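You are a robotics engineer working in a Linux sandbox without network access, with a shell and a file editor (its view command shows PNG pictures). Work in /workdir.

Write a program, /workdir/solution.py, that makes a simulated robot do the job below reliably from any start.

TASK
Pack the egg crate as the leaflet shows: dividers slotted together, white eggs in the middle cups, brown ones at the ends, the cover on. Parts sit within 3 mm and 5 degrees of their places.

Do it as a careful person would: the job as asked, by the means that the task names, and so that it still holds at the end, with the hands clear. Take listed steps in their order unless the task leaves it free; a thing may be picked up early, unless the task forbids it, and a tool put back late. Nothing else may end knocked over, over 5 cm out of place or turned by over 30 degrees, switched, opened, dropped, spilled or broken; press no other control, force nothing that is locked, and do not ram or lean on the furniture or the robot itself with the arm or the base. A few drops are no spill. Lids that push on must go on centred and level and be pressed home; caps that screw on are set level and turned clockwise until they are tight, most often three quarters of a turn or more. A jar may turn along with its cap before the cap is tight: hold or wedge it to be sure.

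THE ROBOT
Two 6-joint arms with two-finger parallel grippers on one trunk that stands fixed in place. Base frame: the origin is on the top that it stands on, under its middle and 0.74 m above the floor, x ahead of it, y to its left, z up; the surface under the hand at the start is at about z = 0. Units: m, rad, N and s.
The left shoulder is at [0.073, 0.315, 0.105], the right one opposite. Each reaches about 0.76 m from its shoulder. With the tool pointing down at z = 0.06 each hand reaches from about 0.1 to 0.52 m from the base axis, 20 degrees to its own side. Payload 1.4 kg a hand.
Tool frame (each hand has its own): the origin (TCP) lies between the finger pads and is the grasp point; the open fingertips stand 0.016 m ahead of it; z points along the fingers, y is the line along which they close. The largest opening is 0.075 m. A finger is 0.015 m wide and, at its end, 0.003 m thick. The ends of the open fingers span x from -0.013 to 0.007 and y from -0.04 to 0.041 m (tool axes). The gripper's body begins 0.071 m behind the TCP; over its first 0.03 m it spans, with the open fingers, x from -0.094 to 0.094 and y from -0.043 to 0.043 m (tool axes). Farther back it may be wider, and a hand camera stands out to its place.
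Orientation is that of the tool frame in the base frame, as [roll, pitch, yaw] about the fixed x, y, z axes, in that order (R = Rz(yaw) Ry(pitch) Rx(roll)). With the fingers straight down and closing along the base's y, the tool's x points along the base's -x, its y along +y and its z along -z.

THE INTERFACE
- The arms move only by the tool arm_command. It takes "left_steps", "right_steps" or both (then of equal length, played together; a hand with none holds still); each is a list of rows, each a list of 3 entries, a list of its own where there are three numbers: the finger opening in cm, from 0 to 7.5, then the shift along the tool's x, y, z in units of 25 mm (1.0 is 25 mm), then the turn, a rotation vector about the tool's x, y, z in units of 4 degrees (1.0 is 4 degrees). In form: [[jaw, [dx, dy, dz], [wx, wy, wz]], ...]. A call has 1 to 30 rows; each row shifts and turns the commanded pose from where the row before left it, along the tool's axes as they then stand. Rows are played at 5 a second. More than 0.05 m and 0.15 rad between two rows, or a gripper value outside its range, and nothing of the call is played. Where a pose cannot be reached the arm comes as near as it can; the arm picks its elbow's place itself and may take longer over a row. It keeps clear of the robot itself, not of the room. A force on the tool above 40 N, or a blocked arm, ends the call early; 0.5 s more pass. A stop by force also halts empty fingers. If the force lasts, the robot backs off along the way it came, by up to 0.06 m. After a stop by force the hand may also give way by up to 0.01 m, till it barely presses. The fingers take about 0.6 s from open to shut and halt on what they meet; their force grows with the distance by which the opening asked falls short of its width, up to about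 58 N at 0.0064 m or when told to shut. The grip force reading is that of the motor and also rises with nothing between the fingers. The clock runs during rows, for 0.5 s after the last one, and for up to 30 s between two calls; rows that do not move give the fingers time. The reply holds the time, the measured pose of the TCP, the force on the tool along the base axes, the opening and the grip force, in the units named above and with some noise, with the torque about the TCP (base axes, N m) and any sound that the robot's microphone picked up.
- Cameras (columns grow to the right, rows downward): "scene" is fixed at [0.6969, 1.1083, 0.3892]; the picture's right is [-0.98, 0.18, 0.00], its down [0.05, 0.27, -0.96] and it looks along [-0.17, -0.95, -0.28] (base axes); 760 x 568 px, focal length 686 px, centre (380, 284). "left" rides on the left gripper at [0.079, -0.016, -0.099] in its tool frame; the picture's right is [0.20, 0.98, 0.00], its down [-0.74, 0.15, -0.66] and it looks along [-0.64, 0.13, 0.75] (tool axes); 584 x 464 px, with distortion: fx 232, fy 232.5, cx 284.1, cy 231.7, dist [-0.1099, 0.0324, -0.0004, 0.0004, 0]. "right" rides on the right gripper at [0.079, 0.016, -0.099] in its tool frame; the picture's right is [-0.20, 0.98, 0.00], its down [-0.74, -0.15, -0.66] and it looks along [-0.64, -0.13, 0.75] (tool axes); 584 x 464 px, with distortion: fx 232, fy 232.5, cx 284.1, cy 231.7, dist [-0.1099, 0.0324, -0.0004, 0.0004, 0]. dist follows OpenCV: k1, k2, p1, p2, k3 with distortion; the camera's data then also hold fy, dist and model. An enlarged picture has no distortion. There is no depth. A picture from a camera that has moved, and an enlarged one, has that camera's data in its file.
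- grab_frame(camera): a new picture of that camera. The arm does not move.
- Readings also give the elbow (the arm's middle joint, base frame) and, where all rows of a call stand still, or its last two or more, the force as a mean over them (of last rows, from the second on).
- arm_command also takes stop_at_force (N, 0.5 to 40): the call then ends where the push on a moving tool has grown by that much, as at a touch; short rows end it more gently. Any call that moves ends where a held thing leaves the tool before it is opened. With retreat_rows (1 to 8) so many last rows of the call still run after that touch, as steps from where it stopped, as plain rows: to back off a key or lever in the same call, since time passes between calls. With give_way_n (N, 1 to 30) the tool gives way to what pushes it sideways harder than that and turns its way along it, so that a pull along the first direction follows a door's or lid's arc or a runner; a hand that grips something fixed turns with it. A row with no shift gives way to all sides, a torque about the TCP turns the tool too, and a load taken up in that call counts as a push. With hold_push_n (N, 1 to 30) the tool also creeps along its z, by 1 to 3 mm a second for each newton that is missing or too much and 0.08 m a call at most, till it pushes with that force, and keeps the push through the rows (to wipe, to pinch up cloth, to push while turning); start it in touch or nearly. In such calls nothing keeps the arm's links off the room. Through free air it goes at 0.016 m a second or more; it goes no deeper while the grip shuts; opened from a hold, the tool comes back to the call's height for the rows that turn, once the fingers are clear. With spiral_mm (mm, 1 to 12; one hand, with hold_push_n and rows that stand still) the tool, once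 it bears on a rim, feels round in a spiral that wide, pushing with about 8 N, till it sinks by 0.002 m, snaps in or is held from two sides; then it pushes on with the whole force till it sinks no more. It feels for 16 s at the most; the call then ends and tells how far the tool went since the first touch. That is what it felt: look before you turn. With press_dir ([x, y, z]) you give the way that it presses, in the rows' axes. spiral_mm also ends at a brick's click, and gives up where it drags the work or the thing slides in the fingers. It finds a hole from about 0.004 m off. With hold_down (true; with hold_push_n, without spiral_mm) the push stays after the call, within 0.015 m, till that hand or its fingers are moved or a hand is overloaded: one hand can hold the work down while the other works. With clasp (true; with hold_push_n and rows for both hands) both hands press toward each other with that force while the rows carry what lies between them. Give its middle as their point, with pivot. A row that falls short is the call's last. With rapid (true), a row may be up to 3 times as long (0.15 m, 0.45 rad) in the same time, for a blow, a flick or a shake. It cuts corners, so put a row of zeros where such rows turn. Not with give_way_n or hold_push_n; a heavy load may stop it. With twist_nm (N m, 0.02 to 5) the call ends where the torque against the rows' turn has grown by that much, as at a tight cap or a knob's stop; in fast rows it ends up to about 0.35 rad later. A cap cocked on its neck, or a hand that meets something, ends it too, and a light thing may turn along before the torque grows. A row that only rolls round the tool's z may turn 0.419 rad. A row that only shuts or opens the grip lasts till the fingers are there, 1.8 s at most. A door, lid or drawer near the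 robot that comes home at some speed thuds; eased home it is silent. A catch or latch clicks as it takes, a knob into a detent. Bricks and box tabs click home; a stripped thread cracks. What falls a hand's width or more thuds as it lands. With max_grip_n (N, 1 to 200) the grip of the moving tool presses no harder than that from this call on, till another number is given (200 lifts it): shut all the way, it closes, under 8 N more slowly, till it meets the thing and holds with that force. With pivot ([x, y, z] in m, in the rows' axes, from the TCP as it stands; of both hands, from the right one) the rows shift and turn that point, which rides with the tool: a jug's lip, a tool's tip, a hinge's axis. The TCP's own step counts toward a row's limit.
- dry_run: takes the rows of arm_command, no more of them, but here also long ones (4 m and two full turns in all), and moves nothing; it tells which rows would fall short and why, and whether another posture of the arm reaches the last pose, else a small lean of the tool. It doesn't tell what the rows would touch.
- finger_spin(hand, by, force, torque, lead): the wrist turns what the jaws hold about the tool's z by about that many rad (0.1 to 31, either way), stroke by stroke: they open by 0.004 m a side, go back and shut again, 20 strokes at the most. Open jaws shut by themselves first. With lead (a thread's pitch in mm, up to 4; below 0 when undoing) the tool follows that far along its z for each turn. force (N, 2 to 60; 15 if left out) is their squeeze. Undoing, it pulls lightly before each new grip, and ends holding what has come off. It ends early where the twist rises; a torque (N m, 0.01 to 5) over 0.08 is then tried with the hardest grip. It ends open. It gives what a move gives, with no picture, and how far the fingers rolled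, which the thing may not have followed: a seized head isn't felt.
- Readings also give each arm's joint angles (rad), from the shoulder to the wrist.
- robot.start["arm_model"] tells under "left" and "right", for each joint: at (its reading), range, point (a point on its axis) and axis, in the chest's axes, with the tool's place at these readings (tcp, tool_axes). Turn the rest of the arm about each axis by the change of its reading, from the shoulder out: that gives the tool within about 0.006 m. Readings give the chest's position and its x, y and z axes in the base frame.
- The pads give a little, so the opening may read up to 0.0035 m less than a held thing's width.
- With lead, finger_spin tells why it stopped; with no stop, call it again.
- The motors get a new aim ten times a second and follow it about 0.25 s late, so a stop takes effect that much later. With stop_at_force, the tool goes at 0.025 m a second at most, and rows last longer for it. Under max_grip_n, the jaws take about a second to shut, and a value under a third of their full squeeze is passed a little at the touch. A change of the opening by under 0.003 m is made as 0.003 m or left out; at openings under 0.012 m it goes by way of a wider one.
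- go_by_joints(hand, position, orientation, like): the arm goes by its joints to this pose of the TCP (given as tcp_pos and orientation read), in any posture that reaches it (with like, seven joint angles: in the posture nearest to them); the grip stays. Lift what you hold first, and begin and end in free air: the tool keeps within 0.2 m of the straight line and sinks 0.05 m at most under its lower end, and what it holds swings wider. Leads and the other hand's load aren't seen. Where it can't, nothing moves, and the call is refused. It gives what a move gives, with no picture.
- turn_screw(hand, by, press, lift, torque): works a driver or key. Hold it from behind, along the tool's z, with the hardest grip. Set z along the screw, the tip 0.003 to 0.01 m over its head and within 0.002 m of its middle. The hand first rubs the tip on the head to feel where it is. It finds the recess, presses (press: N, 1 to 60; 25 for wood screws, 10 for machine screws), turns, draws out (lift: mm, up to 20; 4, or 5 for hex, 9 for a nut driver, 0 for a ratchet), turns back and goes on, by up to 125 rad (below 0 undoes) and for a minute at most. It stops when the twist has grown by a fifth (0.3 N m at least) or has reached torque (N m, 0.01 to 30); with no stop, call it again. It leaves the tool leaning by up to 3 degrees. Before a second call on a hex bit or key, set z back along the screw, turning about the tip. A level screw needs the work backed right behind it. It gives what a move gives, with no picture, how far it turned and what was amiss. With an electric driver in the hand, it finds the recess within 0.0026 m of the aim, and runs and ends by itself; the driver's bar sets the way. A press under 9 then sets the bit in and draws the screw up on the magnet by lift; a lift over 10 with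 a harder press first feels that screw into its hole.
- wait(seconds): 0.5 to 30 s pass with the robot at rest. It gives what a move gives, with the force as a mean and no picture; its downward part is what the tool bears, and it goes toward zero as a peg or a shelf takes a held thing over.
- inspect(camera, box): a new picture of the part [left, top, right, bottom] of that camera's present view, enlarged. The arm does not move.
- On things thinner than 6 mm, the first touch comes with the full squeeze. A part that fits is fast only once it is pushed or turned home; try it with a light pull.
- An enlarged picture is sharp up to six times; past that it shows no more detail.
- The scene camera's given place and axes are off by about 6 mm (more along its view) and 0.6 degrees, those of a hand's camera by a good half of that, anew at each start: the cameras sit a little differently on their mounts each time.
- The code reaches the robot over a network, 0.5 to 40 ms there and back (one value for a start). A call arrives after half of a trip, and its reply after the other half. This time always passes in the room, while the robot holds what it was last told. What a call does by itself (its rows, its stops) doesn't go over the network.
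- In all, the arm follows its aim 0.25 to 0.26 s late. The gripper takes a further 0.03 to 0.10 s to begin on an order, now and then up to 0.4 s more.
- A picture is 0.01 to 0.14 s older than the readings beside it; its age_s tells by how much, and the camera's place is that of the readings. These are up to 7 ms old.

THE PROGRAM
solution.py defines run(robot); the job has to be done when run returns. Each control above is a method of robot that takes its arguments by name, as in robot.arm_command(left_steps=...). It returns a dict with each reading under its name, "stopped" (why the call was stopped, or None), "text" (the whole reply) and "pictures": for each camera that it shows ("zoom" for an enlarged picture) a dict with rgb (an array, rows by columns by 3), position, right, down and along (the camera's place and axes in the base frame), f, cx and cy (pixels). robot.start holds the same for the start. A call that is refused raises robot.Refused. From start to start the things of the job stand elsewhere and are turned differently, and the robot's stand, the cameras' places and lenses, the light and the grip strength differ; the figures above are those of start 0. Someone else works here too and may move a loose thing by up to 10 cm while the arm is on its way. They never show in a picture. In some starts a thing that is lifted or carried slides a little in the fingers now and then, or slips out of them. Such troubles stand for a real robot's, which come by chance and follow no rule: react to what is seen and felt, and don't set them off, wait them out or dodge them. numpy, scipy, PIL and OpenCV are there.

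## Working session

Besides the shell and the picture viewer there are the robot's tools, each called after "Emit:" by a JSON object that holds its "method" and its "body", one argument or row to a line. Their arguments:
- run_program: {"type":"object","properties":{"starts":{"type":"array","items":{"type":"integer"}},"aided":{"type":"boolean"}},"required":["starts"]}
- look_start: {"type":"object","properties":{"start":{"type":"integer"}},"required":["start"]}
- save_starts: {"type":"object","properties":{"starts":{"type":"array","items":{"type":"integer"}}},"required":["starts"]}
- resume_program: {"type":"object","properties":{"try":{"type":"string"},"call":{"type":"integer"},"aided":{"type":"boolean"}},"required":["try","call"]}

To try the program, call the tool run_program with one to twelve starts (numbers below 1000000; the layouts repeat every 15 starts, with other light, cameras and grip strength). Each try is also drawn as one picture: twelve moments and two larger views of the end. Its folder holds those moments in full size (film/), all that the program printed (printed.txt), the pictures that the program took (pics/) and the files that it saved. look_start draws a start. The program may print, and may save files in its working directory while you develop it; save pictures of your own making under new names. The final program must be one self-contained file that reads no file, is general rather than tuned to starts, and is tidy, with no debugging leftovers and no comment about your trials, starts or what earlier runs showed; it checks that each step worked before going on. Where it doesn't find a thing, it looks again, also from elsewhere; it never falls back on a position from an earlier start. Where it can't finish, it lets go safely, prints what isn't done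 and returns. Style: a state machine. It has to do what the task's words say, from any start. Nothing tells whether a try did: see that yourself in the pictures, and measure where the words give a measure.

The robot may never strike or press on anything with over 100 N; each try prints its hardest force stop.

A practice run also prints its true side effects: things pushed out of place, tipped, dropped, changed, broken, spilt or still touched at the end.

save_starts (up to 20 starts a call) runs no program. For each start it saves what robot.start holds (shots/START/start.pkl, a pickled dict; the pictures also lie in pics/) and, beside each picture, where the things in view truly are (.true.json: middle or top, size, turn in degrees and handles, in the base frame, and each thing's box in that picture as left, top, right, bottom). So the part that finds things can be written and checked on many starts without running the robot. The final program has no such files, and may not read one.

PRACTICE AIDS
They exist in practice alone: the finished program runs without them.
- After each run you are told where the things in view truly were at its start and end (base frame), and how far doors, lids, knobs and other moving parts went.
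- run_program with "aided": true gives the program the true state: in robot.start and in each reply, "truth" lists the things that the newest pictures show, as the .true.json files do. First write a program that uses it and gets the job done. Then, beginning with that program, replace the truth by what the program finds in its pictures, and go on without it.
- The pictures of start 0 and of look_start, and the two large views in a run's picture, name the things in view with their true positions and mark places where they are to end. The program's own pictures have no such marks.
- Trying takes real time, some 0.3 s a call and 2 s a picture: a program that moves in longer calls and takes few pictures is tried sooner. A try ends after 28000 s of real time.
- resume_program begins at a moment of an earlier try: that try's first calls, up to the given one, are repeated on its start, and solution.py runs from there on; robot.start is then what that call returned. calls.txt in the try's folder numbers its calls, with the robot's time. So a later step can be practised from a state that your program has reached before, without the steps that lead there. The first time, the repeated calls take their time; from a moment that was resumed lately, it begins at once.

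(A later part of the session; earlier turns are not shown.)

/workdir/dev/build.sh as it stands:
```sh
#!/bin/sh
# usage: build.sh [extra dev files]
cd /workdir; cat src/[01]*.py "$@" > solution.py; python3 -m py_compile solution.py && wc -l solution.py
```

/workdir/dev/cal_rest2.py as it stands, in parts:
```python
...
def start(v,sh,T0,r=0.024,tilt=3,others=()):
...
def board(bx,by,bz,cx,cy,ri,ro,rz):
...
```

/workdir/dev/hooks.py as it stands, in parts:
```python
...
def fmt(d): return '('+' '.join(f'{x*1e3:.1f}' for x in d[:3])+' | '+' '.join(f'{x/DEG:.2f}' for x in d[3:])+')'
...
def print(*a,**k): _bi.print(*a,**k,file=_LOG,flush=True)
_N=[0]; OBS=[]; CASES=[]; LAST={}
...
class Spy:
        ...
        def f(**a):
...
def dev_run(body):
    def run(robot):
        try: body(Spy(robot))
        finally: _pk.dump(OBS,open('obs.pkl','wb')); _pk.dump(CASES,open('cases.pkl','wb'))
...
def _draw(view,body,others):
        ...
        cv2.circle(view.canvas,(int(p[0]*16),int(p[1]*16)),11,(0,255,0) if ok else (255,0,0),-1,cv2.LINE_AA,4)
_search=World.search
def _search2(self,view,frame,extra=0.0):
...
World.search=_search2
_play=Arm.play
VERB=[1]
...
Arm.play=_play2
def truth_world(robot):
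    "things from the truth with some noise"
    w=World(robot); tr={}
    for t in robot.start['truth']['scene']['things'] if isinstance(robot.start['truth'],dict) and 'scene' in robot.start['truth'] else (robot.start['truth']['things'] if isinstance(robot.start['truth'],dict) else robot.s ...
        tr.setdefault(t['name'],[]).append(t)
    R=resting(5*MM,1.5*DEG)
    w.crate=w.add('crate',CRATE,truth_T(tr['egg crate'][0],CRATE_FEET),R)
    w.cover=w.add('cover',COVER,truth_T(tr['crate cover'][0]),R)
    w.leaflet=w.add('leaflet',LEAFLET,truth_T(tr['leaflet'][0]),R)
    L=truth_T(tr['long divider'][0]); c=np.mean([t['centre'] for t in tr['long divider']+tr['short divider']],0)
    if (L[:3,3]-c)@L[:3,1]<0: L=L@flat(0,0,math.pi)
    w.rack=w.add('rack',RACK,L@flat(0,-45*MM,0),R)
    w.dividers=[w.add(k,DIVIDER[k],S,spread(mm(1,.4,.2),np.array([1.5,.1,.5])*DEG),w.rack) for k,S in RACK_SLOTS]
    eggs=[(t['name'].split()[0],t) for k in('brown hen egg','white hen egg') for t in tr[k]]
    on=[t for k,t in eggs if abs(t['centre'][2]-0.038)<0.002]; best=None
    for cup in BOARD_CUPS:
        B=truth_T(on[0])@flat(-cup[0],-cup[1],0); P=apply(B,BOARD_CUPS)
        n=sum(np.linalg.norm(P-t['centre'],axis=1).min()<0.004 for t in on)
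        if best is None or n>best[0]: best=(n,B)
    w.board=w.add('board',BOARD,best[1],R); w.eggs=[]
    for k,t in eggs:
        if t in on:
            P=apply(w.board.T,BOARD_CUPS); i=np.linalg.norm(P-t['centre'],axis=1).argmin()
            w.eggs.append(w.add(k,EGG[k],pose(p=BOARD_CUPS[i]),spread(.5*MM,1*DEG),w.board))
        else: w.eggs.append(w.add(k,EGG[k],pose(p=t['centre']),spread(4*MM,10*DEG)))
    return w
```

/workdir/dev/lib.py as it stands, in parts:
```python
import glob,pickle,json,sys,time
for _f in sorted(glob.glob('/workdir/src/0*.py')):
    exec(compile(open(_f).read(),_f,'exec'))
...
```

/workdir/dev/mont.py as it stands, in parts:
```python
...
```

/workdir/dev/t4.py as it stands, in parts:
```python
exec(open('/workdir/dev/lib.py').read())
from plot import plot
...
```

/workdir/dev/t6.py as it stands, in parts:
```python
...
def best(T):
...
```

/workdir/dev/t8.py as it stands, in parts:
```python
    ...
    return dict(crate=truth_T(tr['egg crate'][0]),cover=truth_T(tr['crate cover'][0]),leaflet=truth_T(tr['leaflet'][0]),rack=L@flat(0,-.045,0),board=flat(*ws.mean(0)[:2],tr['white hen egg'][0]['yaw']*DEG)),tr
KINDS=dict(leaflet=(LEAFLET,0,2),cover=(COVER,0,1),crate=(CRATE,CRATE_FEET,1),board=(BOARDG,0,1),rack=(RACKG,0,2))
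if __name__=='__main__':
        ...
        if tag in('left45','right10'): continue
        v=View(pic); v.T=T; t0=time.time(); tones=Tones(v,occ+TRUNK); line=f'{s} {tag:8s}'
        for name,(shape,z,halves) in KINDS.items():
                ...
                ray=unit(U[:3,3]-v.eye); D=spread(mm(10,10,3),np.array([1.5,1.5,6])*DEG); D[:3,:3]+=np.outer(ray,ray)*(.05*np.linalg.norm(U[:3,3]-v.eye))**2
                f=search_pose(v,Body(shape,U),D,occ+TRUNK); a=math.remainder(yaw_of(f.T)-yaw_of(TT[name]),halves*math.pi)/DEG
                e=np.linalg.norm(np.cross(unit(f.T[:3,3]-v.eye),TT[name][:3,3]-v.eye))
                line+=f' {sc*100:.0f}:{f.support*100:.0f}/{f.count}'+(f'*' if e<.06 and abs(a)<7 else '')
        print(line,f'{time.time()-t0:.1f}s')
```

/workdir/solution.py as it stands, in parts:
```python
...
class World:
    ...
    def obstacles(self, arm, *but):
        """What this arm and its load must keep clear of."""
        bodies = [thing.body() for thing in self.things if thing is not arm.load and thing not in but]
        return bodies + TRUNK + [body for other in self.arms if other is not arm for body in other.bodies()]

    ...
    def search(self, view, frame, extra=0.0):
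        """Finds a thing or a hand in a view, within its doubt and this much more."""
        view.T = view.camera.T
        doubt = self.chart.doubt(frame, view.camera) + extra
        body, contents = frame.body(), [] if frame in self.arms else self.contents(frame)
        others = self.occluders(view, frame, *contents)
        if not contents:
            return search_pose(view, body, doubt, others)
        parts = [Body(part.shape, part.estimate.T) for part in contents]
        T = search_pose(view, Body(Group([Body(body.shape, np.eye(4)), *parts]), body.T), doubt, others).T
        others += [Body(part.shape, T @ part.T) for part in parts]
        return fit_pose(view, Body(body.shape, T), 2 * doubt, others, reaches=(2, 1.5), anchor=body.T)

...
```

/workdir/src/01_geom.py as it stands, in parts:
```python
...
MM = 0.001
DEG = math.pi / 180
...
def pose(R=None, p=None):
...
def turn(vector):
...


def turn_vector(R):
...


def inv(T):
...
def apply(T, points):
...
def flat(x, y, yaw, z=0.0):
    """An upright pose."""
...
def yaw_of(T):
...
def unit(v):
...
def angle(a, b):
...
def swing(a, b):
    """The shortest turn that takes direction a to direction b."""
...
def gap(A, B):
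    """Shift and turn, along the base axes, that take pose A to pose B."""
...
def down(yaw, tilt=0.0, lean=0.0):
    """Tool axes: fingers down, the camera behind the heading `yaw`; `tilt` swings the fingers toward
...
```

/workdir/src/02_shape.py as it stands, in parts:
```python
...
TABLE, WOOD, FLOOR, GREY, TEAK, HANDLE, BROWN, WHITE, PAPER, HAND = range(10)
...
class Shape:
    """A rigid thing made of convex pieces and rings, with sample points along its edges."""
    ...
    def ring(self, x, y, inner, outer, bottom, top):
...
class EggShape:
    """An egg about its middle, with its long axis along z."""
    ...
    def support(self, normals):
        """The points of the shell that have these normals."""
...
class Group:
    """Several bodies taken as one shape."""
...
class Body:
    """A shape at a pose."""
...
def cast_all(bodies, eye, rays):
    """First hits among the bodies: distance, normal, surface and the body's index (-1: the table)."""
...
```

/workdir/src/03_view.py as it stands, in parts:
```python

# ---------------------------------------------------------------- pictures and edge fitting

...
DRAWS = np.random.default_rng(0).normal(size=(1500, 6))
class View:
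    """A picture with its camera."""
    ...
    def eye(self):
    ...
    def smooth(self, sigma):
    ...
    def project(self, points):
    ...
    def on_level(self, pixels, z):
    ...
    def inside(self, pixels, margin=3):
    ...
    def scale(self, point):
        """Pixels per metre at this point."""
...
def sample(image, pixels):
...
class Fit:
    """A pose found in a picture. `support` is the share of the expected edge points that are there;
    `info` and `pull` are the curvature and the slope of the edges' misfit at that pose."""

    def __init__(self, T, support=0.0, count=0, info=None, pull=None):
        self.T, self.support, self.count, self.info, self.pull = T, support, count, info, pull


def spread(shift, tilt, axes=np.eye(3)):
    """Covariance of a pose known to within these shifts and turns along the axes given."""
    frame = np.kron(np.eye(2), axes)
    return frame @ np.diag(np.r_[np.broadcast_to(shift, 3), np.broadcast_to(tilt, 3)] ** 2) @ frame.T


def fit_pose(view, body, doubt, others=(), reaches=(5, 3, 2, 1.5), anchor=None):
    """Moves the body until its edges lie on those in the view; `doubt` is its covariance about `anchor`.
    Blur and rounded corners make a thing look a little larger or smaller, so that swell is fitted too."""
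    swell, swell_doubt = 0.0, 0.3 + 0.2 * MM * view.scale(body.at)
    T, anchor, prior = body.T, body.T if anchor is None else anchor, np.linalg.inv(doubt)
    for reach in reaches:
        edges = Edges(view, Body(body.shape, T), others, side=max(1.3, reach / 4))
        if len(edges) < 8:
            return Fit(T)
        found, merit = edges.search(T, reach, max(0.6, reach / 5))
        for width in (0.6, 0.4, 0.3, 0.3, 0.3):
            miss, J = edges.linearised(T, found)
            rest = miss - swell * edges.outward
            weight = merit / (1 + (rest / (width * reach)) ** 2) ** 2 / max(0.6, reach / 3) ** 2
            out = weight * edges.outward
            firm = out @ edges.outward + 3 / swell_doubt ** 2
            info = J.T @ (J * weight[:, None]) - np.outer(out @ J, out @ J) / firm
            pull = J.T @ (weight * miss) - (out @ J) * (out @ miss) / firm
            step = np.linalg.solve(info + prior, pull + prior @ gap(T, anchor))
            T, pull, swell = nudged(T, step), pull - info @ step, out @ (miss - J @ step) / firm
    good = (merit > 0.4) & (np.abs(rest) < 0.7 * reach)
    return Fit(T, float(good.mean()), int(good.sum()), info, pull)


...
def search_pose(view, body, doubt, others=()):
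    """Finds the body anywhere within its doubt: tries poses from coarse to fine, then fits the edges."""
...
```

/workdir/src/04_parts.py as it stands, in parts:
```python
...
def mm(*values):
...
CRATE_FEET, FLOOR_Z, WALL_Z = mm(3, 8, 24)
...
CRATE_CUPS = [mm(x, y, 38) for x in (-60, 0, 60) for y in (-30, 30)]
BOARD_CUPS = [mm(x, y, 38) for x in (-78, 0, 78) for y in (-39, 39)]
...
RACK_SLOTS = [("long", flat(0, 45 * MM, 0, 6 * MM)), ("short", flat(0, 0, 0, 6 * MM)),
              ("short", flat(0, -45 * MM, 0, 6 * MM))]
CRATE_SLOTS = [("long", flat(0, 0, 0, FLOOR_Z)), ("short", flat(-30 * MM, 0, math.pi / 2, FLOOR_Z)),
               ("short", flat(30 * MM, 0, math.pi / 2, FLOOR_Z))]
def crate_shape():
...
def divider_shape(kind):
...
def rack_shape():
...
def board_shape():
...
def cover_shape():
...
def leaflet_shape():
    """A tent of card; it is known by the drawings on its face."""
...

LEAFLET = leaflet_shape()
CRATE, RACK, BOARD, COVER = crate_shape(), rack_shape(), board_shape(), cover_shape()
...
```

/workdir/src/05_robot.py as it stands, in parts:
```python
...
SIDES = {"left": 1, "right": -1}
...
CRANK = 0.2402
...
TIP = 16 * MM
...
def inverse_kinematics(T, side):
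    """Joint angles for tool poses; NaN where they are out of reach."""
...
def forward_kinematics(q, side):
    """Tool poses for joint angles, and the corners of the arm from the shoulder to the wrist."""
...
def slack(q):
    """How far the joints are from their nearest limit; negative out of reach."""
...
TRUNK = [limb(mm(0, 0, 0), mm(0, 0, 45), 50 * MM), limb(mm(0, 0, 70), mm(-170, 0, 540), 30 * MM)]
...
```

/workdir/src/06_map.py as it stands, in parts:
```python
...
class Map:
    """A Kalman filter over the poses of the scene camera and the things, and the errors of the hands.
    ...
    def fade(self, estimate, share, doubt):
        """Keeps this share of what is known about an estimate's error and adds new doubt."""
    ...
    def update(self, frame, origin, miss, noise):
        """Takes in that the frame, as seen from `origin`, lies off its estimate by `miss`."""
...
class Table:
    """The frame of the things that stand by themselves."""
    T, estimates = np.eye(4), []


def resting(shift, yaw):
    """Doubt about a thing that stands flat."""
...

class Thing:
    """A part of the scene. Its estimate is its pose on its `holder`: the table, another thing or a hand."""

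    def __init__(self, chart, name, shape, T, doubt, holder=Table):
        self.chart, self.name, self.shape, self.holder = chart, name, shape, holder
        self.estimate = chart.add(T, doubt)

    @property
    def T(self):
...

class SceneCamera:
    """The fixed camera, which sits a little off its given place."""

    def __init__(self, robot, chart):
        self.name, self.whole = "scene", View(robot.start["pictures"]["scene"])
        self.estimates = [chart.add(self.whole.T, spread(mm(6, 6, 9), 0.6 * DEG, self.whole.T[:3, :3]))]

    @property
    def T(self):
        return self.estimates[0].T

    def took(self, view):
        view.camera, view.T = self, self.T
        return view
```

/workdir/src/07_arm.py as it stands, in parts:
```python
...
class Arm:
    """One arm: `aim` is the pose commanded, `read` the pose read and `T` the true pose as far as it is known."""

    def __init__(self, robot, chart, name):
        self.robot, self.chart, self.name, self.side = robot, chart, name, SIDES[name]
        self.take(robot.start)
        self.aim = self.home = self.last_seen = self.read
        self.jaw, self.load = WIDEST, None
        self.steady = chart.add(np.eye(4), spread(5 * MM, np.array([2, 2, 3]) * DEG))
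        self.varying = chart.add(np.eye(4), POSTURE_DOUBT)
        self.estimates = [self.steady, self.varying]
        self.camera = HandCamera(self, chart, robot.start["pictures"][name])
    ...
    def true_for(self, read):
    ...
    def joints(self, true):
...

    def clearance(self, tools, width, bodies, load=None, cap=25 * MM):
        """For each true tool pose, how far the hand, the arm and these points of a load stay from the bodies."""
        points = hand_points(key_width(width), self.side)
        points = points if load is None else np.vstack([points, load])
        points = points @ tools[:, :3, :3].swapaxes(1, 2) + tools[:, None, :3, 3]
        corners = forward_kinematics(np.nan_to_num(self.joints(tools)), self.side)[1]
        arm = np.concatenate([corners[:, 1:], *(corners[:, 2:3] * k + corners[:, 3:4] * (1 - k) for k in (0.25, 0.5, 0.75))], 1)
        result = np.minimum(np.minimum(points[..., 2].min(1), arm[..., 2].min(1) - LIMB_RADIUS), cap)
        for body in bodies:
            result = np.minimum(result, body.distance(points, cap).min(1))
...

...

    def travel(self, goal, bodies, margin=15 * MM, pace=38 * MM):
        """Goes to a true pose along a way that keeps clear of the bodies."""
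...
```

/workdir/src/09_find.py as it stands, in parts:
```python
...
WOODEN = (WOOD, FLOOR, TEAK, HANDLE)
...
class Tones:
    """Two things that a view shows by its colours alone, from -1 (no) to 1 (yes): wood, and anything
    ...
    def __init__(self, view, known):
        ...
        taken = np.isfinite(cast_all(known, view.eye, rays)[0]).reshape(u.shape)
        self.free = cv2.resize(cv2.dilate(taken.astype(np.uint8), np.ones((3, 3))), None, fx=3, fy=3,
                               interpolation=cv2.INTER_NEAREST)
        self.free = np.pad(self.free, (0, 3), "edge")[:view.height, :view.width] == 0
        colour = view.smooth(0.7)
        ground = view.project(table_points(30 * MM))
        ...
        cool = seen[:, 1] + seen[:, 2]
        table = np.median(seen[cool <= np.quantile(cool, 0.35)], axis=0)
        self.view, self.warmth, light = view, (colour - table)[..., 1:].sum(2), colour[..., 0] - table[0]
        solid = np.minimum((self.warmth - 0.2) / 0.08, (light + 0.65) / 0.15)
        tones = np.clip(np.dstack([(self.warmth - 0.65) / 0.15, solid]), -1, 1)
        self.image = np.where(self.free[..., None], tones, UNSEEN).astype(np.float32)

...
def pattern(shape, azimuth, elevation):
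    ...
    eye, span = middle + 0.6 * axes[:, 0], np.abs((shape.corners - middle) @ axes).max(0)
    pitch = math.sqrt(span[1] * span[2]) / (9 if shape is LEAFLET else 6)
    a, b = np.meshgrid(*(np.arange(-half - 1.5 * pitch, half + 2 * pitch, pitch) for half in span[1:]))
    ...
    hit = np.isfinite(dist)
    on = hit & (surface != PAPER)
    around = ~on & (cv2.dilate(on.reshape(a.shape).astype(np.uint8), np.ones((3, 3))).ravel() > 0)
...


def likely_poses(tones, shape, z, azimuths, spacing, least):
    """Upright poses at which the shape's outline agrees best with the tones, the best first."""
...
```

```bash
cd /workdir; python3 - <<'E'
p='src/09_find.py'; s=open(p).read()
a=s.index('    on = hit & (surface != PAPER)'); b=s.index('def likely_poses')
s=s[:a]+'''    egg, paper = isinstance(shape, EggShape), hit & (surface == PAPER)
    on = hit & (np.isin(surface, WOODEN) | egg)
    near = cv2.dilate((hit & ~paper).reshape(a.shape).astype(np.uint8), np.ones((3, 3))).ravel() > 0
    around = near & (~hit | paper)
    wanted = np.where(paper[:, None], (-1, 0.3), (0, -1) if egg else (-0.65, -0.35))
    weights = np.outer(on, (not egg, egg)) / max(on.sum(), 20) + around[:, None] * wanted / max(around.sum(), 20)
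    return (eye + rays * np.where(hit, dist, 0.6)[:, None])[on | around], weights[on | around] / 2


'''+s[b:]
open(p,'w').write(s)
p='dev/t8.py'; s=open(p).read()
s=s.replace("                f=search_pose(v,Body(shape,U),D,occ+TRUNK);","                f=Fit(U);").replace("abs(a)<7","abs(a)<20").replace(":{f.support*100:.0f}/{f.count}","").replace("P[:3]","P[:5]")
s=s.replace("tones=Tones(v,occ+TRUNK)","tones=Tones(v,occ+TRUNK+[Body(LEAFLET,search_pose(v,Body(LEAFLET,TT['leaflet']),spread(.025,2*DEG)).T)])").replace("leaflet=(LEAFLET,0,2),","")
open(p,'w').write(s)
E
cd dev; python3 t8.py 0 8 9 > /tmp/a & python3 t8.py 10 11 14 > /tmp/b; wait; cat /tmp/a /tmp/b
```

```text
0 scene    |cove 63* 56 53 53 53 |crat 87* 55 52 51 50 |boar 74* 73 63 60 58 |rack 77* 70 58 56 56 1.9s
0 left-10  |cove 68* 60 53 45 43 |crat 85* 53 49 48 47 |boar 80 60 59 57 57 |rack 79* 71 58 54 54 1.3s
0 left-65  |cove 61* 54 51 48 44 |crat 55 53 52 51* 49 |boar 82* 71 55 52 52 |rack 50 49 48 44 42 1.1s
0 right65  |cove 66* 60 57 52 52 |crat 63 56 55* 53 49 |boar 84* 76 62 62 59 |rack 50 46 45 45 45 1.6s
8 scene    |cove 80* 40 33 33 31 |crat 70 49 47 46 43 |boar 81* 60 55 54 52 |rack 76* 74 53 53 52 1.0s
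8 left-10  |cove 80* 53 44 41 33 |crat 53 52 48 42 39 |boar 66 58 55 49 48 |rack 52 52 52 51 51 0.9s
8 left-65  |cove 40 36 32 31 30 |crat 65* 62 47 47 45 |boar 73* 69 59 58* 54 |rack 50 50 48 45 45 0.8s
8 right65  |cove 65* 54 53 45 45 |crat 69* 54 52 48 47 |boar 64 60 59 57 57 |rack 59* 56 54 50 48 1.2s
9 scene    |cove 38 34 32 32 |crat 55 47 44 43 41 |boar 59 58 56 51 50 |rack 69* 62 55 54 52 1.0s
9 left-10  |cove 53* 48 45 35 |crat 57 51* 47 43 42 |boar 55 52 51 48 47 |rack 62 61 54 52 52 1.1s
9 left-65  |cove |crat 44 35 33 32 |boar 51 50* 48 45 41 |rack 42 40 40 37 35 1.0s
9 right65  |cove 55 44 43 38 38 |crat 65* 54 52 52 48 |boar 69 61 57 57* 56 |rack 67* 64 54 53 52 1.6s
10 scene    |cove 67* 49 48 48 45 |crat 85* 63 61 60 58 |boar 83 82* 68 61 60 |rack 73* 67 58 54 53 1.5s
10 left-10  |cove 78* 62 54 49 42 |crat 69* 50 48 47 46* |boar 75 56 55 54 52 |rack 80* 74 58 55 54 1.4s
10 left-65  |cove 39* 39 36 31 30 |crat 58 58* 53 52 45 |boar 82* 62 60 60 53 |rack 48 48 47 45 45 1.2s
10 right65  |cove 61* 56 54 51 41 |crat 64* 56 53 52 51 |boar 67* 62 60 59 54 |rack 50 50 50 49 47 1.6s
11 scene    |cove 78* 55 53 52 42 |crat 79* 54 52 48 48 |boar 71 70* 64 61 55 |rack 80* 75 60 55 55 1.1s
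11 left-10  |cove 81* 56 52 47 39 |crat 53 53 52* 49 48 |boar 64 57 55 54 53 |rack 75* 72 50 49 49 1.1s
11 left-65  |cove |crat |boar |rack 31 0.6s
11 right65  |cove 50 47* 43 41 40 |crat 64 56* 56 55 51 |boar 64 62 59 55* 55 |rack 50 49 49 48 46 1.1s
14 scene    |cove 73* 64 56 56 52 |crat 71* 59 52 50 47 |boar 75 58 56 56* 54 |rack 79* 76 62 55 53 1.2s
14 left-10  |cove 68* 55 52 49 37 |crat 65* 49 47 47 47 |boar 72 56 56 51 50 |rack 66* 63 54 50 49 1.0s
14 left-65  |cove |crat 47 44 38 32 32 |boar 65* 51 49 41 40 |rack 48 42 41 40 40 0.9s
14 right65  |cove 47 39 38 34 34 |crat 66* 59 48 48 43 |boar 70 69* 56 56 50 |rack 54 50 49 49 49 1.4s
```

```bash
cd /workdir; python3 - <<'E'
p='src/04_parts.py'; s=open(p).read()
a=s.index('LEAFLET = ')
s=s[:a]+'''SHAPES = {"leaflet": leaflet_shape(), "cover": cover_shape(), "crate": crate_shape(), "board": board_shape(),
          "rack": rack_shape(), "long": divider_shape("long"), "short": divider_shape("short"),
          "brown": EggShape(BROWN), "white": EggShape(WHITE), "egg": EggShape(BROWN)}
CUP = Shape().ring(0, 0, *mm(15.5, 21, -32, -19))
EGG_COUNT = {"white": 2, "brown": 4}
EGG_RADIUS, EGG_HALF = SHAPES["egg"].axes[1:]
'''
open(p,'w').write(s)

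p='src/03_view.py'; s=open(p).read()
s=s.replace('''    """A pose found in a picture. `support` is the share of the expected edge points that are there;
    `info` and `pull` are the curvature and the slope of the edges' misfit at that pose."""

    def __init__(self, T, support=0.0, count=0, info=None, pull=None):
        self.T, self.support, self.count, self.info, self.pull = T, support, count, info, pull
''','''    """A pose found in a picture. Of the edge points `expected` there, `count` show; `info` and `pull` are
    the curvature and the slope of the edges' misfit at that pose."""

    def __init__(self, T, count=0, expected=0, info=None, pull=None):
        self.T, self.count, self.expected, self.info, self.pull = T, count, expected, info, pull
        self.support = count / max(expected, 25)
''')
s=s.replace("return Fit(T, float(good.mean()), int(good.sum()), info, pull)","return Fit(T, int(good.sum()), len(good), info, pull)")
open(p,'w').write(s)

p='src/06_map.py'; s=open(p).read()
s=s.replace("    T, estimates = np.eye(4), []\n","    T, estimates, known = np.eye(4), [], True\n")
a=s.index('class Thing:'); b=s.index('class SceneCamera')
s=s[:a]+'''class Place:
    """A slot, a cup or another seat on a holder, and the kind of thing that it takes."""

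    def __init__(self, holder, kind, offset):
        self.holder, self.kind, self.offset = holder, kind, offset

    @property
    def T(self):
        return self.holder.T @ self.offset


class Thing:
    """A part of the scene. Its estimate is its pose on its `holder`: the table, another thing or a hand."""

    def __init__(self, chart, name):
        self.chart, self.name, self.holder, self.place, self.found = chart, name, Table, None, False
        self.estimate = chart.add(np.eye(4), np.eye(6))

    @property
    def shape(self):
        return SHAPES[self.name]

    @property
    def known(self):
        return self.found and self.holder.known

    @property
    def T(self):
        return self.holder.T @ self.estimate.T

    @property
    def estimates(self):
        return [self.estimate, *self.holder.estimates]

    @property
    def at(self):
        return self.T[:3, 3]

    def body(self):
        return Body(self.shape, self.T)

    def put(self, holder, T, doubt, place=None):
        """Starts afresh from pose T on that holder, with the doubt along the holder's axes."""
        self.holder, self.estimate.T, self.place, self.found = holder, T, place, True
        self.chart.fade(self.estimate, 0, doubt)

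    def loosen(self, doubt):
        """Adds doubt given along the base axes."""
        self.chart.fade(self.estimate, 1, turned(doubt, self.holder.T[:3, :3].T))


'''+s[b:]
open(p,'w').write(s)

p='src/03_view.py'; s=open(p).read()
s=s.replace('''def spread(shift, tilt, axes=np.eye(3)):
    """Covariance of a pose known to within these shifts and turns along the axes given."""
    frame = np.kron(np.eye(2), axes)
    return frame @ np.diag(np.r_[np.broadcast_to(shift, 3), np.broadcast_to(tilt, 3)] ** 2) @ frame.T
''','''def spread(shift, tilt):
    """Covariance of a pose known to within these shifts and turns."""
    return np.diag(np.r_[np.broadcast_to(shift, 3), np.broadcast_to(tilt, 3)] ** 2)


def turned(doubt, axes):
    """A covariance given along these axes, along the axes that they are given in."""
    frame = np.kron(np.eye(2), axes[:3, :3])
    return frame @ doubt @ frame.T
''')
open(p,'w').write(s)
p='src/06_map.py'; s=open(p).read()
s=s.replace("spread(mm(6, 6, 9), 0.6 * DEG, self.whole.T[:3, :3])","turned(spread(mm(6, 6, 9), 0.6 * DEG), self.whole.T)")
open(p,'w').write(s)

p='src/07_arm.py'; s=open(p).read()
s=s.replace('''    """One arm: `aim` is the pose commanded, `read` the pose read and `T` the true pose as far as it is known."""
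''','''    """One arm: `aim` is the pose commanded, `read` the pose read and `T` the true pose as far as it is known."""
    known = True
''')
s=s.replace("cap=25 * MM):","cap=35 * MM):").replace("margin=15 * MM, pace=38 * MM","margin=30 * MM, pace=32 * MM")
open(p,'w').write(s)

p='src/09_find.py'; s=open(p).read()
s=s.replace("pitch = math.sqrt(span[1] * span[2]) / (9 if shape is LEAFLET else 6)","pitch = np.clip(math.sqrt(span[1] * span[2]) / 6, 7 * MM, 18 * MM)")
s=s.replace('''        self.free = cv2.resize(cv2.dilate(taken.astype(np.uint8), np.ones((3, 3))), None, fx=3, fy=3,
                               interpolation=cv2.INTER_NEAREST)
        self.free = np.pad(self.free, (0, 3), "edge")[:view.height, :view.width] == 0
''','''        taken = cv2.resize(taken.astype(np.uint8), (view.width, view.height), interpolation=cv2.INTER_NEAREST)
        self.free = cv2.dilate(taken, np.ones((5, 5))) == 0
''')
s=s.replace('''        table = np.median(seen[cool <= np.quantile(cool, 0.35)], axis=0)
        self.view, self.warmth, light = view, (colour - table)[..., 1:].sum(2), colour[..., 0] - table[0]
        solid = np.minimum((self.warmth - 0.2) / 0.08, (light + 0.65) / 0.15)
''','''        self.view, self.table = view, np.median(seen[cool <= np.quantile(cool, 0.35)], axis=0)
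        self.warmth, light = (colour - self.table)[..., 1:].sum(2), colour[..., 0] - self.table[0]
        solid = np.minimum((self.warmth - 0.2) / 0.08, (light + 0.65) / 0.15)
''')
open(p,'w').write(s)
E
cat > src/08_world.py <<'E'


# ---------------------------------------------------------------- the scene

FIT_DOUBT = spread(0.15 * MM, 0.06 * DEG)
EGGS, DIVIDERS = ("brown", "white", "egg"), ("long", "short")


def seat_doubt(kind, T):
    """How closely a thing at pose T follows its slot or cup."""
    if kind in DIVIDERS:
        return turned(spread(mm(1, 0.4, 0.2), np.array([2, 0.1, 0.5]) * DEG), T)
    return spread(0.5 * MM, 1.5 * DEG) if kind in EGGS else resting(1 * MM, 0.5 * DEG)


class World:
    """The robot, its cameras and the things that it knows of. Until a cup of the egg board has been
    seen, a stand-in "egg" sits in it."""

    def __init__(self, robot):
        self.robot, self.chart, self.things = robot, Map(), []
        self.scene = SceneCamera(robot, self.chart)
        self.arms = [Arm(robot, self.chart, name) for name in SIDES]
        self.large = [self.add(name) for name in ("leaflet", "cover", "crate", "board", "rack")]
        self.leaflet, self.cover, self.crate, self.board, self.rack = self.large
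        self.slots = [Place(self.rack, kind, T) for kind, T in RACK_SLOTS]
        self.cups = [Place(self.board, "egg", pose(p=cup)) for cup in BOARD_CUPS]
        self.goals = [Place(self.crate, kind, T) for kind, T in CRATE_SLOTS]
        self.goals += [Place(self.crate, "brown" if cup[0] else "white", pose(p=cup)) for cup in CRATE_CUPS]
        self.goals.append(Place(self.crate, "cover", pose(p=Z * FLOOR_Z)))
        for place in self.slots + self.cups:
            self.seat(self.add(place.kind), place, place.offset)

    def add(self, name):
        self.things.append(Thing(self.chart, name))
        return self.things[-1]

    def seat(self, thing, place, T):
        thing.put(place.holder, T, seat_doubt(thing.name, T), place)

    def named(self, *names):
        return [thing for thing in self.things if thing.name in names and thing.found]

    def occupant(self, place):
        return next((thing for thing in self.things if thing.place is place and thing.found), None)

    def contents(self, thing):
        return [other for other in self.things if other.holder is thing and other.found]

    def whole(self, thing):
        """The shape of a thing with all that sits in it."""
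        parts = [Body(part.shape, part.estimate.T) for part in self.contents(thing)]
        return Group([Body(thing.shape, np.eye(4)), *parts]) if parts else thing.shape

    def standing(self, *but):
        return [thing.body() for thing in self.things if thing.known and thing not in but] + TRUNK

    def obstacles(self, arm, *but):
        """What this arm and its load must keep clear of."""
        return self.standing(arm.load, *but) + [body for other in self.arms if other is not arm for body in other.bodies()]

    def occluders(self, view, *but):
        bodies = self.standing(*but)
        for arm in self.arms:
            if arm.camera is not view.camera:
                bodies += arm.bodies()
            elif arm not in but:
                bodies.append(arm.body())
        return bodies

    def picture(self, camera, body=None, margin=20 * MM):
        """A new view; with a body, enlarged to show just that."""
        if body is None:
            return camera.took(View(self.robot.grab_frame(camera=camera.name)["pictures"][camera.name]))
        whole = copy.copy(camera.whole)
        whole.T = camera.T
        pixels, size = whole.project(apply(body.T, body.shape.corners)), np.array([whole.width, whole.height])
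        low, high = np.clip(pixels.min(0), 0, size), np.clip(pixels.max(0), 0, size)
        half = size / 2 * np.clip(((high - low + 2 * margin * whole.scale(body.at)) / size).max(), 1 / 6, 1)
        middle = np.clip((low + high) / 2, half, size - half)
        box = [int(value) for value in (*(middle - half), *(middle + half))]
        return camera.took(View(self.robot.inspect(camera=camera.name, box=box)["pictures"]["zoom"]))

    def search(self, view, frame, extra=0.0):
        """Finds a thing or a hand in a view, within its doubt and this much more."""
        view.T = view.camera.T
        doubt = self.chart.doubt(frame, view.camera) + extra
        body, contents = frame.body(), [] if frame in self.arms else self.contents(frame)
        others = self.occluders(view, frame, *contents)
        if not contents:
            return search_pose(view, body, doubt, others)
        T = search_pose(view, Body(self.whole(frame), body.T), doubt, others).T
        others += [Body(part.shape, T @ part.estimate.T) for part in contents]
        return fit_pose(view, Body(body.shape, T), 2 * doubt, others, reaches=(2, 1.5), anchor=body.T)

    def accept(self, view, frame, fit, jump=None):
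        """Enters a fit into the map. A thing that lies well outside its doubt is taken to have made a `jump`."""
        noise = np.linalg.inv(fit.info + np.linalg.inv(spread(0.1, 1.0)))
        miss, noise = gap(frame.T, fit.T) + noise @ fit.pull, 9 * noise + FIT_DOUBT
        if jump is not None and miss @ np.linalg.solve(self.chart.doubt(frame, view.camera) + noise, miss) > 25:
            frame.loosen(jump)
        self.chart.update(frame, view.camera, miss, noise)
        view.T = view.camera.T

    def observe(self, view, frame, least=0.5, jump=None):
        """Measures a thing or a hand in a view; tells whether it is there, or None if the view can't tell."""
        fit = self.search(view, frame)
        if jump is not None and fit.support < least + 0.2 and fit.expected:
            wider = self.search(view, frame, jump)
            fit = wider if wider.support > fit.support + 0.05 else fit
        if fit.support >= least:
            self.accept(view, frame, fit, jump)
            return True
        return False if fit.expected >= (30 if frame.name in EGGS else 120) else None
E
cat > src/10_survey.py <<'E'


# ---------------------------------------------------------------- the survey

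BALL = EggShape(BROWN, 24 * MM, 24 * MM, 0.0)
PUSHED = resting(12 * MM, 6 * DEG)
# The share of its edges that must show for a thing to count as found.
PROOF = {"leaflet": 0.7, "cover": 0.55, "crate": 0.6, "board": 0.45, "rack": 0.55}


def along_ray(view, point, share):
    """Doubt about a point's distance from the camera."""
    ray = np.r_[point - view.eye, 0, 0, 0] * share
    return np.outer(ray, ray)


def stances(view, point):
    """The ways in which an egg seen at this point may rest on the table."""
    pixel = view.project(point)
    lying = [turn(Z * yaw) @ turn(Y * 84 * DEG) for yaw in np.arange(8) * math.pi / 4]
    return [pose(np.eye(3), view.on_level(pixel, EGG_HALF))] + [pose(R, view.on_level(pixel, EGG_RADIUS)) for R in lying]


class Survey:
    """Finds the things in whatever views it is given."""

    def __init__(self, world):
        self.world = world

    def missing(self):
        world = self.world
        names = [thing.name for thing in world.things if not thing.found and thing.name not in EGGS]
        return names + [kind for kind, count in EGG_COUNT.items() for _ in range(count - len(world.named(kind)))]

    def take_in(self, view):
        world = self.world
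        if view.camera is not world.scene:
            world.observe(view, view.camera.arm)
        for thing in reversed(world.large):
            if thing.known and thing.holder is Table:
                loose = thing not in (world.board, world.rack)
                if world.observe(view, thing, PROOF[thing.name] - 0.1, PUSHED if loose else None) is False and loose:
                    thing.found = self.confirm(view.camera, thing, thing.T, world.chart.doubt(thing, view.camera) + PUSHED)
        tones = Tones(view, world.occluders(view))
        for thing in world.large:
            if not thing.found and self.find(tones, thing):
                view.T = view.camera.T
                tones = Tones(view, world.occluders(view))
        if world.board.known and world.named("egg"):
            self.count_eggs(tones)
        if not world.named("egg") and len(world.named(*EGGS)) < sum(EGG_COUNT.values()):
            self.find_strays(Tones(view, world.occluders(view)))

    # ---- the large things

    def find(self, tones, thing):
        world, view = self.world, tones.view
        shape, others = world.whole(thing), world.occluders(view)
        two_sided = thing is world.leaflet or thing is not world.board and world.contents(thing)
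        azimuths = tuple((np.arange(30 if two_sided else 15) + 0.5) * 12 * DEG)
        fits = []
        for _, T in likely_poses(tones, shape, self.level(thing), azimuths, 15 * MM, 0.3)[:4]:
            doubt = spread(mm(10, 10, 3), np.array([1.5, 1.5, 6]) * DEG) + along_ray(view, T[:3, 3], 0.05)
            fits.append(search_pose(view, Body(shape, T), doubt, others))
            if fits[-1].support > 0.8 and thing is not world.rack:
                break
        fits = [fit for fit in fits if fit.support > PROOF[thing.name] - 0.1 and fit.count > 100]
        for fit in sorted(fits, key=lambda fit: -fit.support)[:2]:
            doubt = spread(2 * MM, 1.5 * DEG) + along_ray(view, fit.T[:3, 3], 0.02)
            if self.confirm(view.camera, thing, fit.T, doubt):
                return True
        return False

    def level(self, thing):
        return CRATE_FEET if thing is self.world.crate else 0.0

    def confirm(self, camera, thing, T, doubt):
        """Looks for a large thing about pose T in an enlarged view, and enters it if it is there."""
        world = self.world
        body = Body(world.whole(thing), T)
        view = world.picture(camera, body)
        others = world.occluders(view, thing, *world.contents(thing))
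        fit = search_pose(view, body, doubt, others)
        if thing is world.rack:
            flipped = search_pose(view, Body(body.shape, T @ flat(0, 0, math.pi)), doubt, others)
            fit = max(fit, flipped, key=lambda fit: fit.support)
        if fit.support < PROOF[thing.name] or fit.count < 100 or angle(fit.T[:3, 2], Z) > 8 * DEG:
            return False
        thing.put(Table, flat(*fit.T[:2, 3], yaw_of(fit.T), self.level(thing)), resting(0.1, 20 * DEG))
        world.accept(view, thing, fit)
        return True

    # ---- the eggs

    def colour_of(self, view, point, table):
        """Tells a white egg from a brown one by the colour about its middle."""
        spots = point + np.cross(unit(point - view.eye), DRAWS[:40, :3]) * 5 * MM + Z * 6 * MM
        colours = sample(view.smooth(1.0), view.project(spots)[None])[0] - table
        return "brown" if np.median(colours[:, 1:].sum(1)) > 0.68 else "white"

    def count_eggs(self, tones):
        """Settles, for the cups of the board that show well, what is in them."""
        world = self.world
        if not tones.view.inside(tones.view.project(np.array([egg.at for egg in world.named("egg")])), 20).any():
            return
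        view = world.picture(tones.view.camera, Body(world.whole(world.board), world.board.T))
        if not world.observe(view, world.board, 0.4):
            return
        for egg in sorted(world.named("egg"), key=lambda egg: np.linalg.norm(egg.at - view.eye)):
            others, colour = world.occluders(view, egg), self.colour_of(view, egg.at, tones.table)
            doubt = world.chart.doubt(egg, view.camera) + spread(0.7 * MM, 1 * DEG)
            full = search_pose(view, Body(SHAPES[colour], egg.T), doubt, others)
            empty = fit_pose(view, Body(CUP, egg.T), doubt, world.occluders(view, egg, world.board), (2, 1.5))
            middle_shows = np.isinf(cast_all([body for body in others if body.shape is not world.board.shape],
                                             view.eye, unit(egg.at + mm(0, 0, 6) - view.eye)[None])[0][0])
            if full.support > 0.55 and full.count > 22 and middle_shows:
                egg.name = colour
            elif empty.support > 0.6 and full.support < 0.35:
                world.things.remove(egg)

    def best_stance(self, views, kind, point, egg=None):
        """Fits of an egg about this point, one for each view, in the stance that suits them all best."""
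        world, results = self.world, []
        others = [world.occluders(view, egg) for view in views]
        for T in stances(views[0], point):
            fits, doubt = [], spread(4 * MM, 14 * DEG)
            for view, bodies in zip(views, others):
                fits.append(search_pose(view, Body(SHAPES[kind], T), doubt + along_ray(view, point, 0.03), bodies))
                T, doubt = fits[-1].T, spread(5 * MM, 5 * DEG)
            results.append(fits)
        return max(results, key=lambda fits: sum(fit.support for fit in fits) - self.oddness(fits[-1].T))

    @staticmethod
    def oddness(T):
        """How far an egg is from both standing and lying."""
        tilt = angle(T[:3, 2], Z)
        return 0.5 * max(0, min(tilt, abs(tilt - 90 * DEG) - 15 * DEG))

    def lay(self, egg, views, fits):
        """Enters an egg that rests on the table."""
        axis = fits[-1].T[:3, 2]
        R = turn(Z * math.atan2(axis[1], axis[0])) @ turn(Y * angle(axis, Z))
        height = -SHAPES["egg"].support(-R[2:])[0] @ R[2]
        egg.put(Table, pose(R, [*fits[-1].T[:2, 3], height]), spread(mm(50, 50, 1), 15 * DEG))
        for view, fit in zip(views, fits):
            spin = turn_vector(swing(fit.T[:3, 2], axis).T @ R @ fit.T[:3, :3].T)
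            fit.T = pose(turn(spin) @ fit.T[:3, :3], fit.T[:3, 3])
            self.world.accept(view, egg, fit)

    def find_strays(self, tones):
        world, taken = self.world, []
        for _, T in likely_poses(tones, BALL, 24 * MM, (math.pi,), 6 * MM, 0.45)[:4]:
            point = T[:3, 3]
            kind = self.colour_of(tones.view, point, tones.table)
            if kind not in self.missing() or any(np.linalg.norm(point - other) < 40 * MM for other in taken):
                continue
            taken.append(point)
            view = world.picture(tones.view.camera, Body(BALL, T))
            fits = self.best_stance([view], kind, point)
            if fits[0].support > 0.6 and fits[0].count > 25 and abs(fits[0].T[2, 3] - 24 * MM) < 40 * MM:
                self.lay(world.add(kind), [view], fits)
E
git init -q . 2>/dev/null; echo "runs
shots
v
pics
__pycache__" > .gitignore; git add -A >/dev/null 2>&1; git commit -qm wip >/dev/null 2>&1; echo ok
```

```text
ok
```

```bash
cd /workdir; python3 - <<'E'
p='src/10_survey.py'; s=open(p).read()
a=s.index('def stances'); b=s.index('class Survey')
s=s[:a]+'''class Stance:
    """A guess at how an egg rests on the table, with the support that the views so far give it."""

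    def __init__(self, T, doubt=spread(4 * MM, 14 * DEG), support=0.0):
        self.T, self.doubt, self.support = T, doubt, support

    @staticmethod
    def all_at(point):
        lying = [turn(Z * yaw) @ turn(Y * 84 * DEG) for yaw in np.arange(8) * math.pi / 4]
        return [Stance(pose(R, point)) for R in (np.eye(3), *lying)]

    @property
    def merit(self):
        """Counts against an egg that neither stands nor lies."""
        tilt = angle(self.T[:3, 2], Z)
        return self.support - 0.5 * max(0, min(tilt, abs(tilt - 90 * DEG) - 15 * DEG))

    def refined(self, view, shape, others):
        """The guess after this view, set down on the table along the line of sight."""
        doubt = self.doubt + spread(2 * MM, 2 * DEG) + along_ray(view, self.T[:3, 3], 0.03)
        fit = search_pose(view, Body(shape, self.T), doubt, others)
        if fit.info is None:
            return self
        axis = fit.T[:3, 2]
        R = turn(Z * math.atan2(axis[1], axis[0])) @ turn(Y * angle(axis, Z))
        point = view.on_level(view.project(fit.T[:3, 3]), -shape.support(-R[2:])[0] @ R[2])
        doubt = np.linalg.inv(np.linalg.inv(doubt) + fit.info / 9)
        return Stance(pose(R, point), block_diag(np.diag(mm(4, 4, 1) ** 2), doubt[3:, 3:]), self.support + fit.support)


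'''+s[b:]
a=s.index('    def best_stance'); b=s.index('    def find_strays')
s=s[:a]+s[b:]
a=s.index('            fits = self.best_stance([view]')
s=s[:a]+'''            others = world.occluders(view)
            best = max((guess.refined(view, SHAPES[kind], others) for guess in Stance.all_at(point)), key=lambda guess: guess.merit)
            if best.support > 0.6:
                world.add(kind).put(Table, best.T, best.doubt + spread(mm(5, 5, 0), 3 * DEG))
'''
open(p,'w').write(s)
E
cat > src/11_plan.py <<'E'


# ---------------------------------------------------------------- choosing holds

class Handling:
    """One way to take a kind of thing. `holds` are tool poses in its frame, each with a cost; `turns` are
    the turns that leave the thing looking the same."""

    def __init__(self, holds, turns, width, opening, release, force, lift, least=1 * MM):
        self.holds, self.costs = np.array([T for T, _ in holds]), np.array([cost for _, cost in holds])
        self.turns = np.array([flat(0, 0, 2 * math.pi * k / turns) for k in range(turns)])
        self.width, self.opening, self.release = width, opening, release
        self.force, self.lift, self.least = force, lift, least


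def pinch(tip, R):
    """The tool pose with these axes whose fingertips reach down to this point."""
    return pose(R, tip - R[:, 2] * TIP + Z * 6 * MM * abs(R[2, 0]))


def egg_holds(sideways=0.0, cost=0.0):
    """Across the widest part of the shell, from above to well below it."""
    holds = []
    for tilt in np.arange(-90, 131, 10) * DEG:
        R = down(0, tilt)
        holds.append((pose(R, mm(0, sideways, 3.5) - R @ mm(-3.5, 0, 8)), cost + 0.3 * abs(tilt)))
    return holds


def tilts(low, high):
    return np.arange(low, high + 1, 5) * DEG


BY_EDGE = Handling([(pinch(mm(x, 0, 9), down(0, tilt)), abs(tilt) + abs(x) / 125)
                    for tilt in tilts(-15, 45) for x in (0, -8, 8, -15, 15)], 2, 4 * MM, 34 * MM, 12 * MM, 200, 55 * MM)
BY_SHELL = Handling(egg_holds(), 24, 43 * MM, 60 * MM, 52 * MM, 14, 55 * MM)
BY_SHELL_TIGHTLY = Handling(egg_holds(cost=1), 24, 43 * MM, 50 * MM, 50 * MM, 14, 55 * MM, least=-4 * MM)
BY_HANDLE = Handling([(pinch(mm(x, 0, 75), down(0, tilt)), abs(tilt - 10 * DEG) + abs(x) / 80)
                      for tilt in tilts(-20, 70) for x in (0, 8, -8, -20)], 2, 16 * MM, 44 * MM, 40 * MM, 200, 45 * MM)
BY_END = Handling([(pinch(mm(x, y, 50), down(math.pi / 2, tilt)), 1.5 + abs(tilt))
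                   for tilt in tilts(0, 55) for x in (-101.5, 101.5) for y in (-34, -28, -22, 30, 38)],
                  2, 6 * MM, 30 * MM, 26 * MM, 200, 40 * MM, least=3 * MM)
BY_SLAT = Handling([(pinch(mm(x, 0, 58), down(0, tilt)), 1.2 + abs(tilt) + abs(x) / 200)
                    for tilt in tilts(0, 65) for x in (-50, -62, -74)], 2, 26 * MM, 48 * MM, 44 * MM, 200, 40 * MM, least=3 * MM)
BY_SIDE = Handling([(pinch(mm(x, y, 56), down(0, tilt)), 1.8 + abs(tilt) + abs(x) / 100)
                    for tilt in tilts(0, 65) for x in (0, -25, -50) for y in (-63.5, 63.5)],
                   2, 22 * MM, 44 * MM, 40 * MM, 200, 40 * MM, least=3 * MM)


class Plan:
    """Which arm takes which thing by which hold, and where it puts it."""

    def __init__(self, cost, arm, thing, handling, hold, place):
        self.cost, self.arm, self.thing, self.handling, self.hold, self.place = cost, arm, thing, handling, hold, place


class Planner:
    """Rates tool poses by the room that the joints and the hand have there."""

    def __init__(self, world):
        self.world, self.failed = world, []

    def rate(self, arm, tools, width, lift, bodies, least, enough=8 * MM):
        """The cost of coming down to each of these tool poses; infinite where it can't be done."""
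        shape, tools = tools.shape[:-2], tools.reshape(-1, 4, 4)
        q = arm.joints(tools)
        room = np.minimum(slack(q), slack(arm.joints(pose(p=Z * lift) @ tools)))
        cost, some = np.full(len(tools), np.inf), np.flatnonzero(room > 0.1)
        for height in (0, 20 * MM, lift):
            if len(some):
                clear = arm.clearance(pose(p=Z * height) @ tools[some], width, bodies, cap=enough + height / 2)
                tight = (enough - np.minimum(clear - height / 4, enough)) / enough
                cost[some] = np.where(clear > least, tight if height == 0 else np.maximum(cost[some], tight), np.inf)
                some = some[clear > least]
        cost[some] += 2 * np.maximum(0, 0.4 - room[some]) + 0.15 * np.abs(q[some, 4:]).sum(1)
        for T in self.failed:
            miss = ((tools[some] - T) * (0.2, 0.2, 0.2, 1)).reshape(-1, 16)
            cost[some] += 0.4 * np.exp(-(miss ** 2).sum(1) / (60 * MM) ** 2)
        return cost.reshape(shape)

    def put_costs(self, arm, thing, handling, holds, place):
        """The cost of putting the thing in a place, for each of the holds and each of its turns."""
        tools = place.T @ handling.turns @ holds[:, None]
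        lift = 85 * MM if place.kind == "cover" else handling.lift
        bodies = self.world.standing(thing)
        return self.rate(arm, tools, handling.release, lift, bodies, min(handling.least, 0.0) / 4 + 0.5 * MM)

    def plan(self, thing, handlings, places, steepest=math.pi):
        """The cheapest way to take a thing to one of these places, each given with a cost; None if there is none."""
        plans = []
        for arm, handling in itertools.product(self.world.arms, handlings):
            holds = handling.turns @ handling.holds[:, None]
            tools = thing.T @ holds
            bodies = self.world.standing(thing) + [thing.body()] * (thing is self.world.cover)
            pick = self.rate(arm, tools, handling.opening, handling.lift, bodies, handling.least)
            pick += 4 * tools[..., 2, 1] ** 2 + np.where(tools[..., 2, 2] > -math.cos(steepest), np.inf, 0)
            some = np.flatnonzero(np.isfinite(pick).any(1))
            for place, extra in places if len(some) else ():
                put = self.put_costs(arm, thing, handling, handling.holds[some], place)
                total = handling.costs[some] + pick[some].min(1) + put.min(1) + extra
                k = some[total.argmin()]
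                plans.append(Plan(total.min(), arm, thing, handling, holds[k, pick[k].argmin()], place))
        return min((plan for plan in plans if np.isfinite(plan.cost)), key=lambda plan: plan.cost, default=None)
E
cat > dev/exp9.py <<'E'

def lookout(heading,tilt,lift=-0.45):
    return np.array([heading,lift,math.pi-tilt-1.42-CRANK-lift,1.42,0,0])
def body(robot):
    w=World(robot); sv=Survey(w); VERB[0]=0; t0=_tm.process_time()
    sv.take_in(w.scene.took(w.scene.whole)); print('scene',sv.missing(),_tm.process_time()-t0); n=0
    for k,h in ((0,None),(0,-15),(0,-65),(1,60),(0,35),(1,5),(1,110),(1,-50)):
        arm=w.arms[k]
        if not sv.missing(): break
        q=lookout(inverse_kinematics(arm.read,arm.side)[0] if h is None else h*DEG,(20 if w.leaflet.known else 35)*DEG)
        arm.travel(arm.true_for(forward_kinematics(q,arm.side)[0]),w.obstacles(arm))
        if h is None: continue
        n+=1; sv.take_in(w.picture(arm.camera)); print('VIEW',k,h,sv.missing(),_tm.process_time()-t0)
    open('res.txt','w').write(f'{n} views {_tm.process_time()-t0:.0f}s {sv.missing()} '+compare(w)+'\n')
run=dev_run(body)
E
python3 - <<'E'
p='/workdir/dev/hooks.py'; s=open(p).read()
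a=s.index('_search=World.search'); b=s.index('_play=Arm.play')
s=s[:a]+'''def _name(shape):
    for k,v in SHAPES.items():
        if v is shape: return k
    return 'G:'+_name(shape.bodies[0].shape) if isinstance(shape,Group) else 'hand'
_sp=search_pose; SAVE=[1]
def search_pose(view,body,doubt,others=()):
    fit=_sp(view,body,doubt,others)
    if not hasattr(view,'n'): _N[0]+=1; view.n=_N[0]
    who=_sys._getframe(1).f_code.co_name
    if who!='search': print(f'     {who} v{view.n} {view.camera.name} {_name(body.shape)} at {fit.T[:3,3]*1e3} s{fit.support:.2f} n{fit.count}'+(f' axis {fit.T[:3,2]}' if who=='refined' else ''))
    if who in('confirm','count_eggs','refined') and fit.support>.4 or not hasattr(view,'canvas'):
        _draw(view,Body(body.shape,fit.T),others) if who!='search' else setattr(view,'canvas',view.rgb.copy()); cv2.imwrite(f'v{view.n:03d}.jpg',view.canvas[...,::-1],[1,92])
    return fit
_search=World.search
def _search2(self,view,frame,extra=0.0):
    fit=_search(self,view,frame,extra)
    b=frame.body()
    print(f'   see v{view.n} {view.camera.name} {frame.name}{" wide" if np.any(extra) else ""}: s{fit.support:.2f} n{fit.count} {fmt(gap(b.T,fit.T))}')
    _draw(view,Body(b.shape,fit.T),self.occluders(view,frame))
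    cv2.imwrite(f'v{view.n:03d}.jpg',view.canvas[...,::-1],[1,92])
    if SAVE[0]: CASES.append(dict(n=view.n,cam=view.camera.name,pic=view.picture,VT=view.T.copy(),name=frame.name,body=b,fit=fit.T,s=fit.support,doubt=self.chart.doubt(frame,view.camera)+extra,others=self.occluders(view,frame),held=getattr(frame,'holder',None) in self.arms,truth=getattr(view,'truth',None)))
    return fit
World.search=_search2
_loosen=Thing.loosen
def _loosen2(self,doubt):
    if _sys._getframe(1).f_code.co_name=='accept': print('   JUMP',self.name)
    _loosen(self,doubt)
Thing.loosen=_loosen2
ALL={}
def compare(w):
    t=list(ALL.get('start') or []); out=[]
    for th in w.things:
        if not th.known or th.name in('board','rack') or th.holder is w.rack and th.name=='short': continue
        key={'long':'long div','short':'short div','crate':'egg crate','egg':'hen'}.get(th.name,th.name)
        c=[x for x in t if key in x['name']]
        if not c: out.append(th.name+'?'); continue
        x=min(c,key=lambda x:np.linalg.norm(th.at[:2]-x['centre'][:2])); d=np.linalg.norm(th.at[:2]-x['centre'][:2])*1e3
        if th.name in EGGS: out.append(f"{th.name[0]}{d:.0f}"+('' if th.place else f"(tilt {angle(th.T[:3,2],Z)/DEG:.0f}/{x.get('tilt')} h{math.atan2(th.T[1,2],th.T[0,2])/DEG:.0f})"))
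        else: out.append(f"{th.name[:4]} {d:.0f}/{math.remainder(yaw_of(th.T)/DEG-x['yaw'],180):.1f}")
    return ' '.join(out)
'''+s[b:]
s=s.replace("        try: body(Spy(robot))","        t=robot.start.get('truth'); ALL['start']=(t['things'] if isinstance(t,dict) and 'things' in t else t['scene']['things'] if isinstance(t,dict) else t)\n        try: body(Spy(robot))")
s=s[:s.index('def truth_world')]
open(p,'w').write(s)
p='/workdir/dev/lib.py'; s=open(p).read()
s=s.replace("src/0*.py","src/[01]*.py"); open(p,'w').write(s)
E
dev/build.sh dev/hooks.py dev/exp9.py
```

```text
1613 solution.py
```

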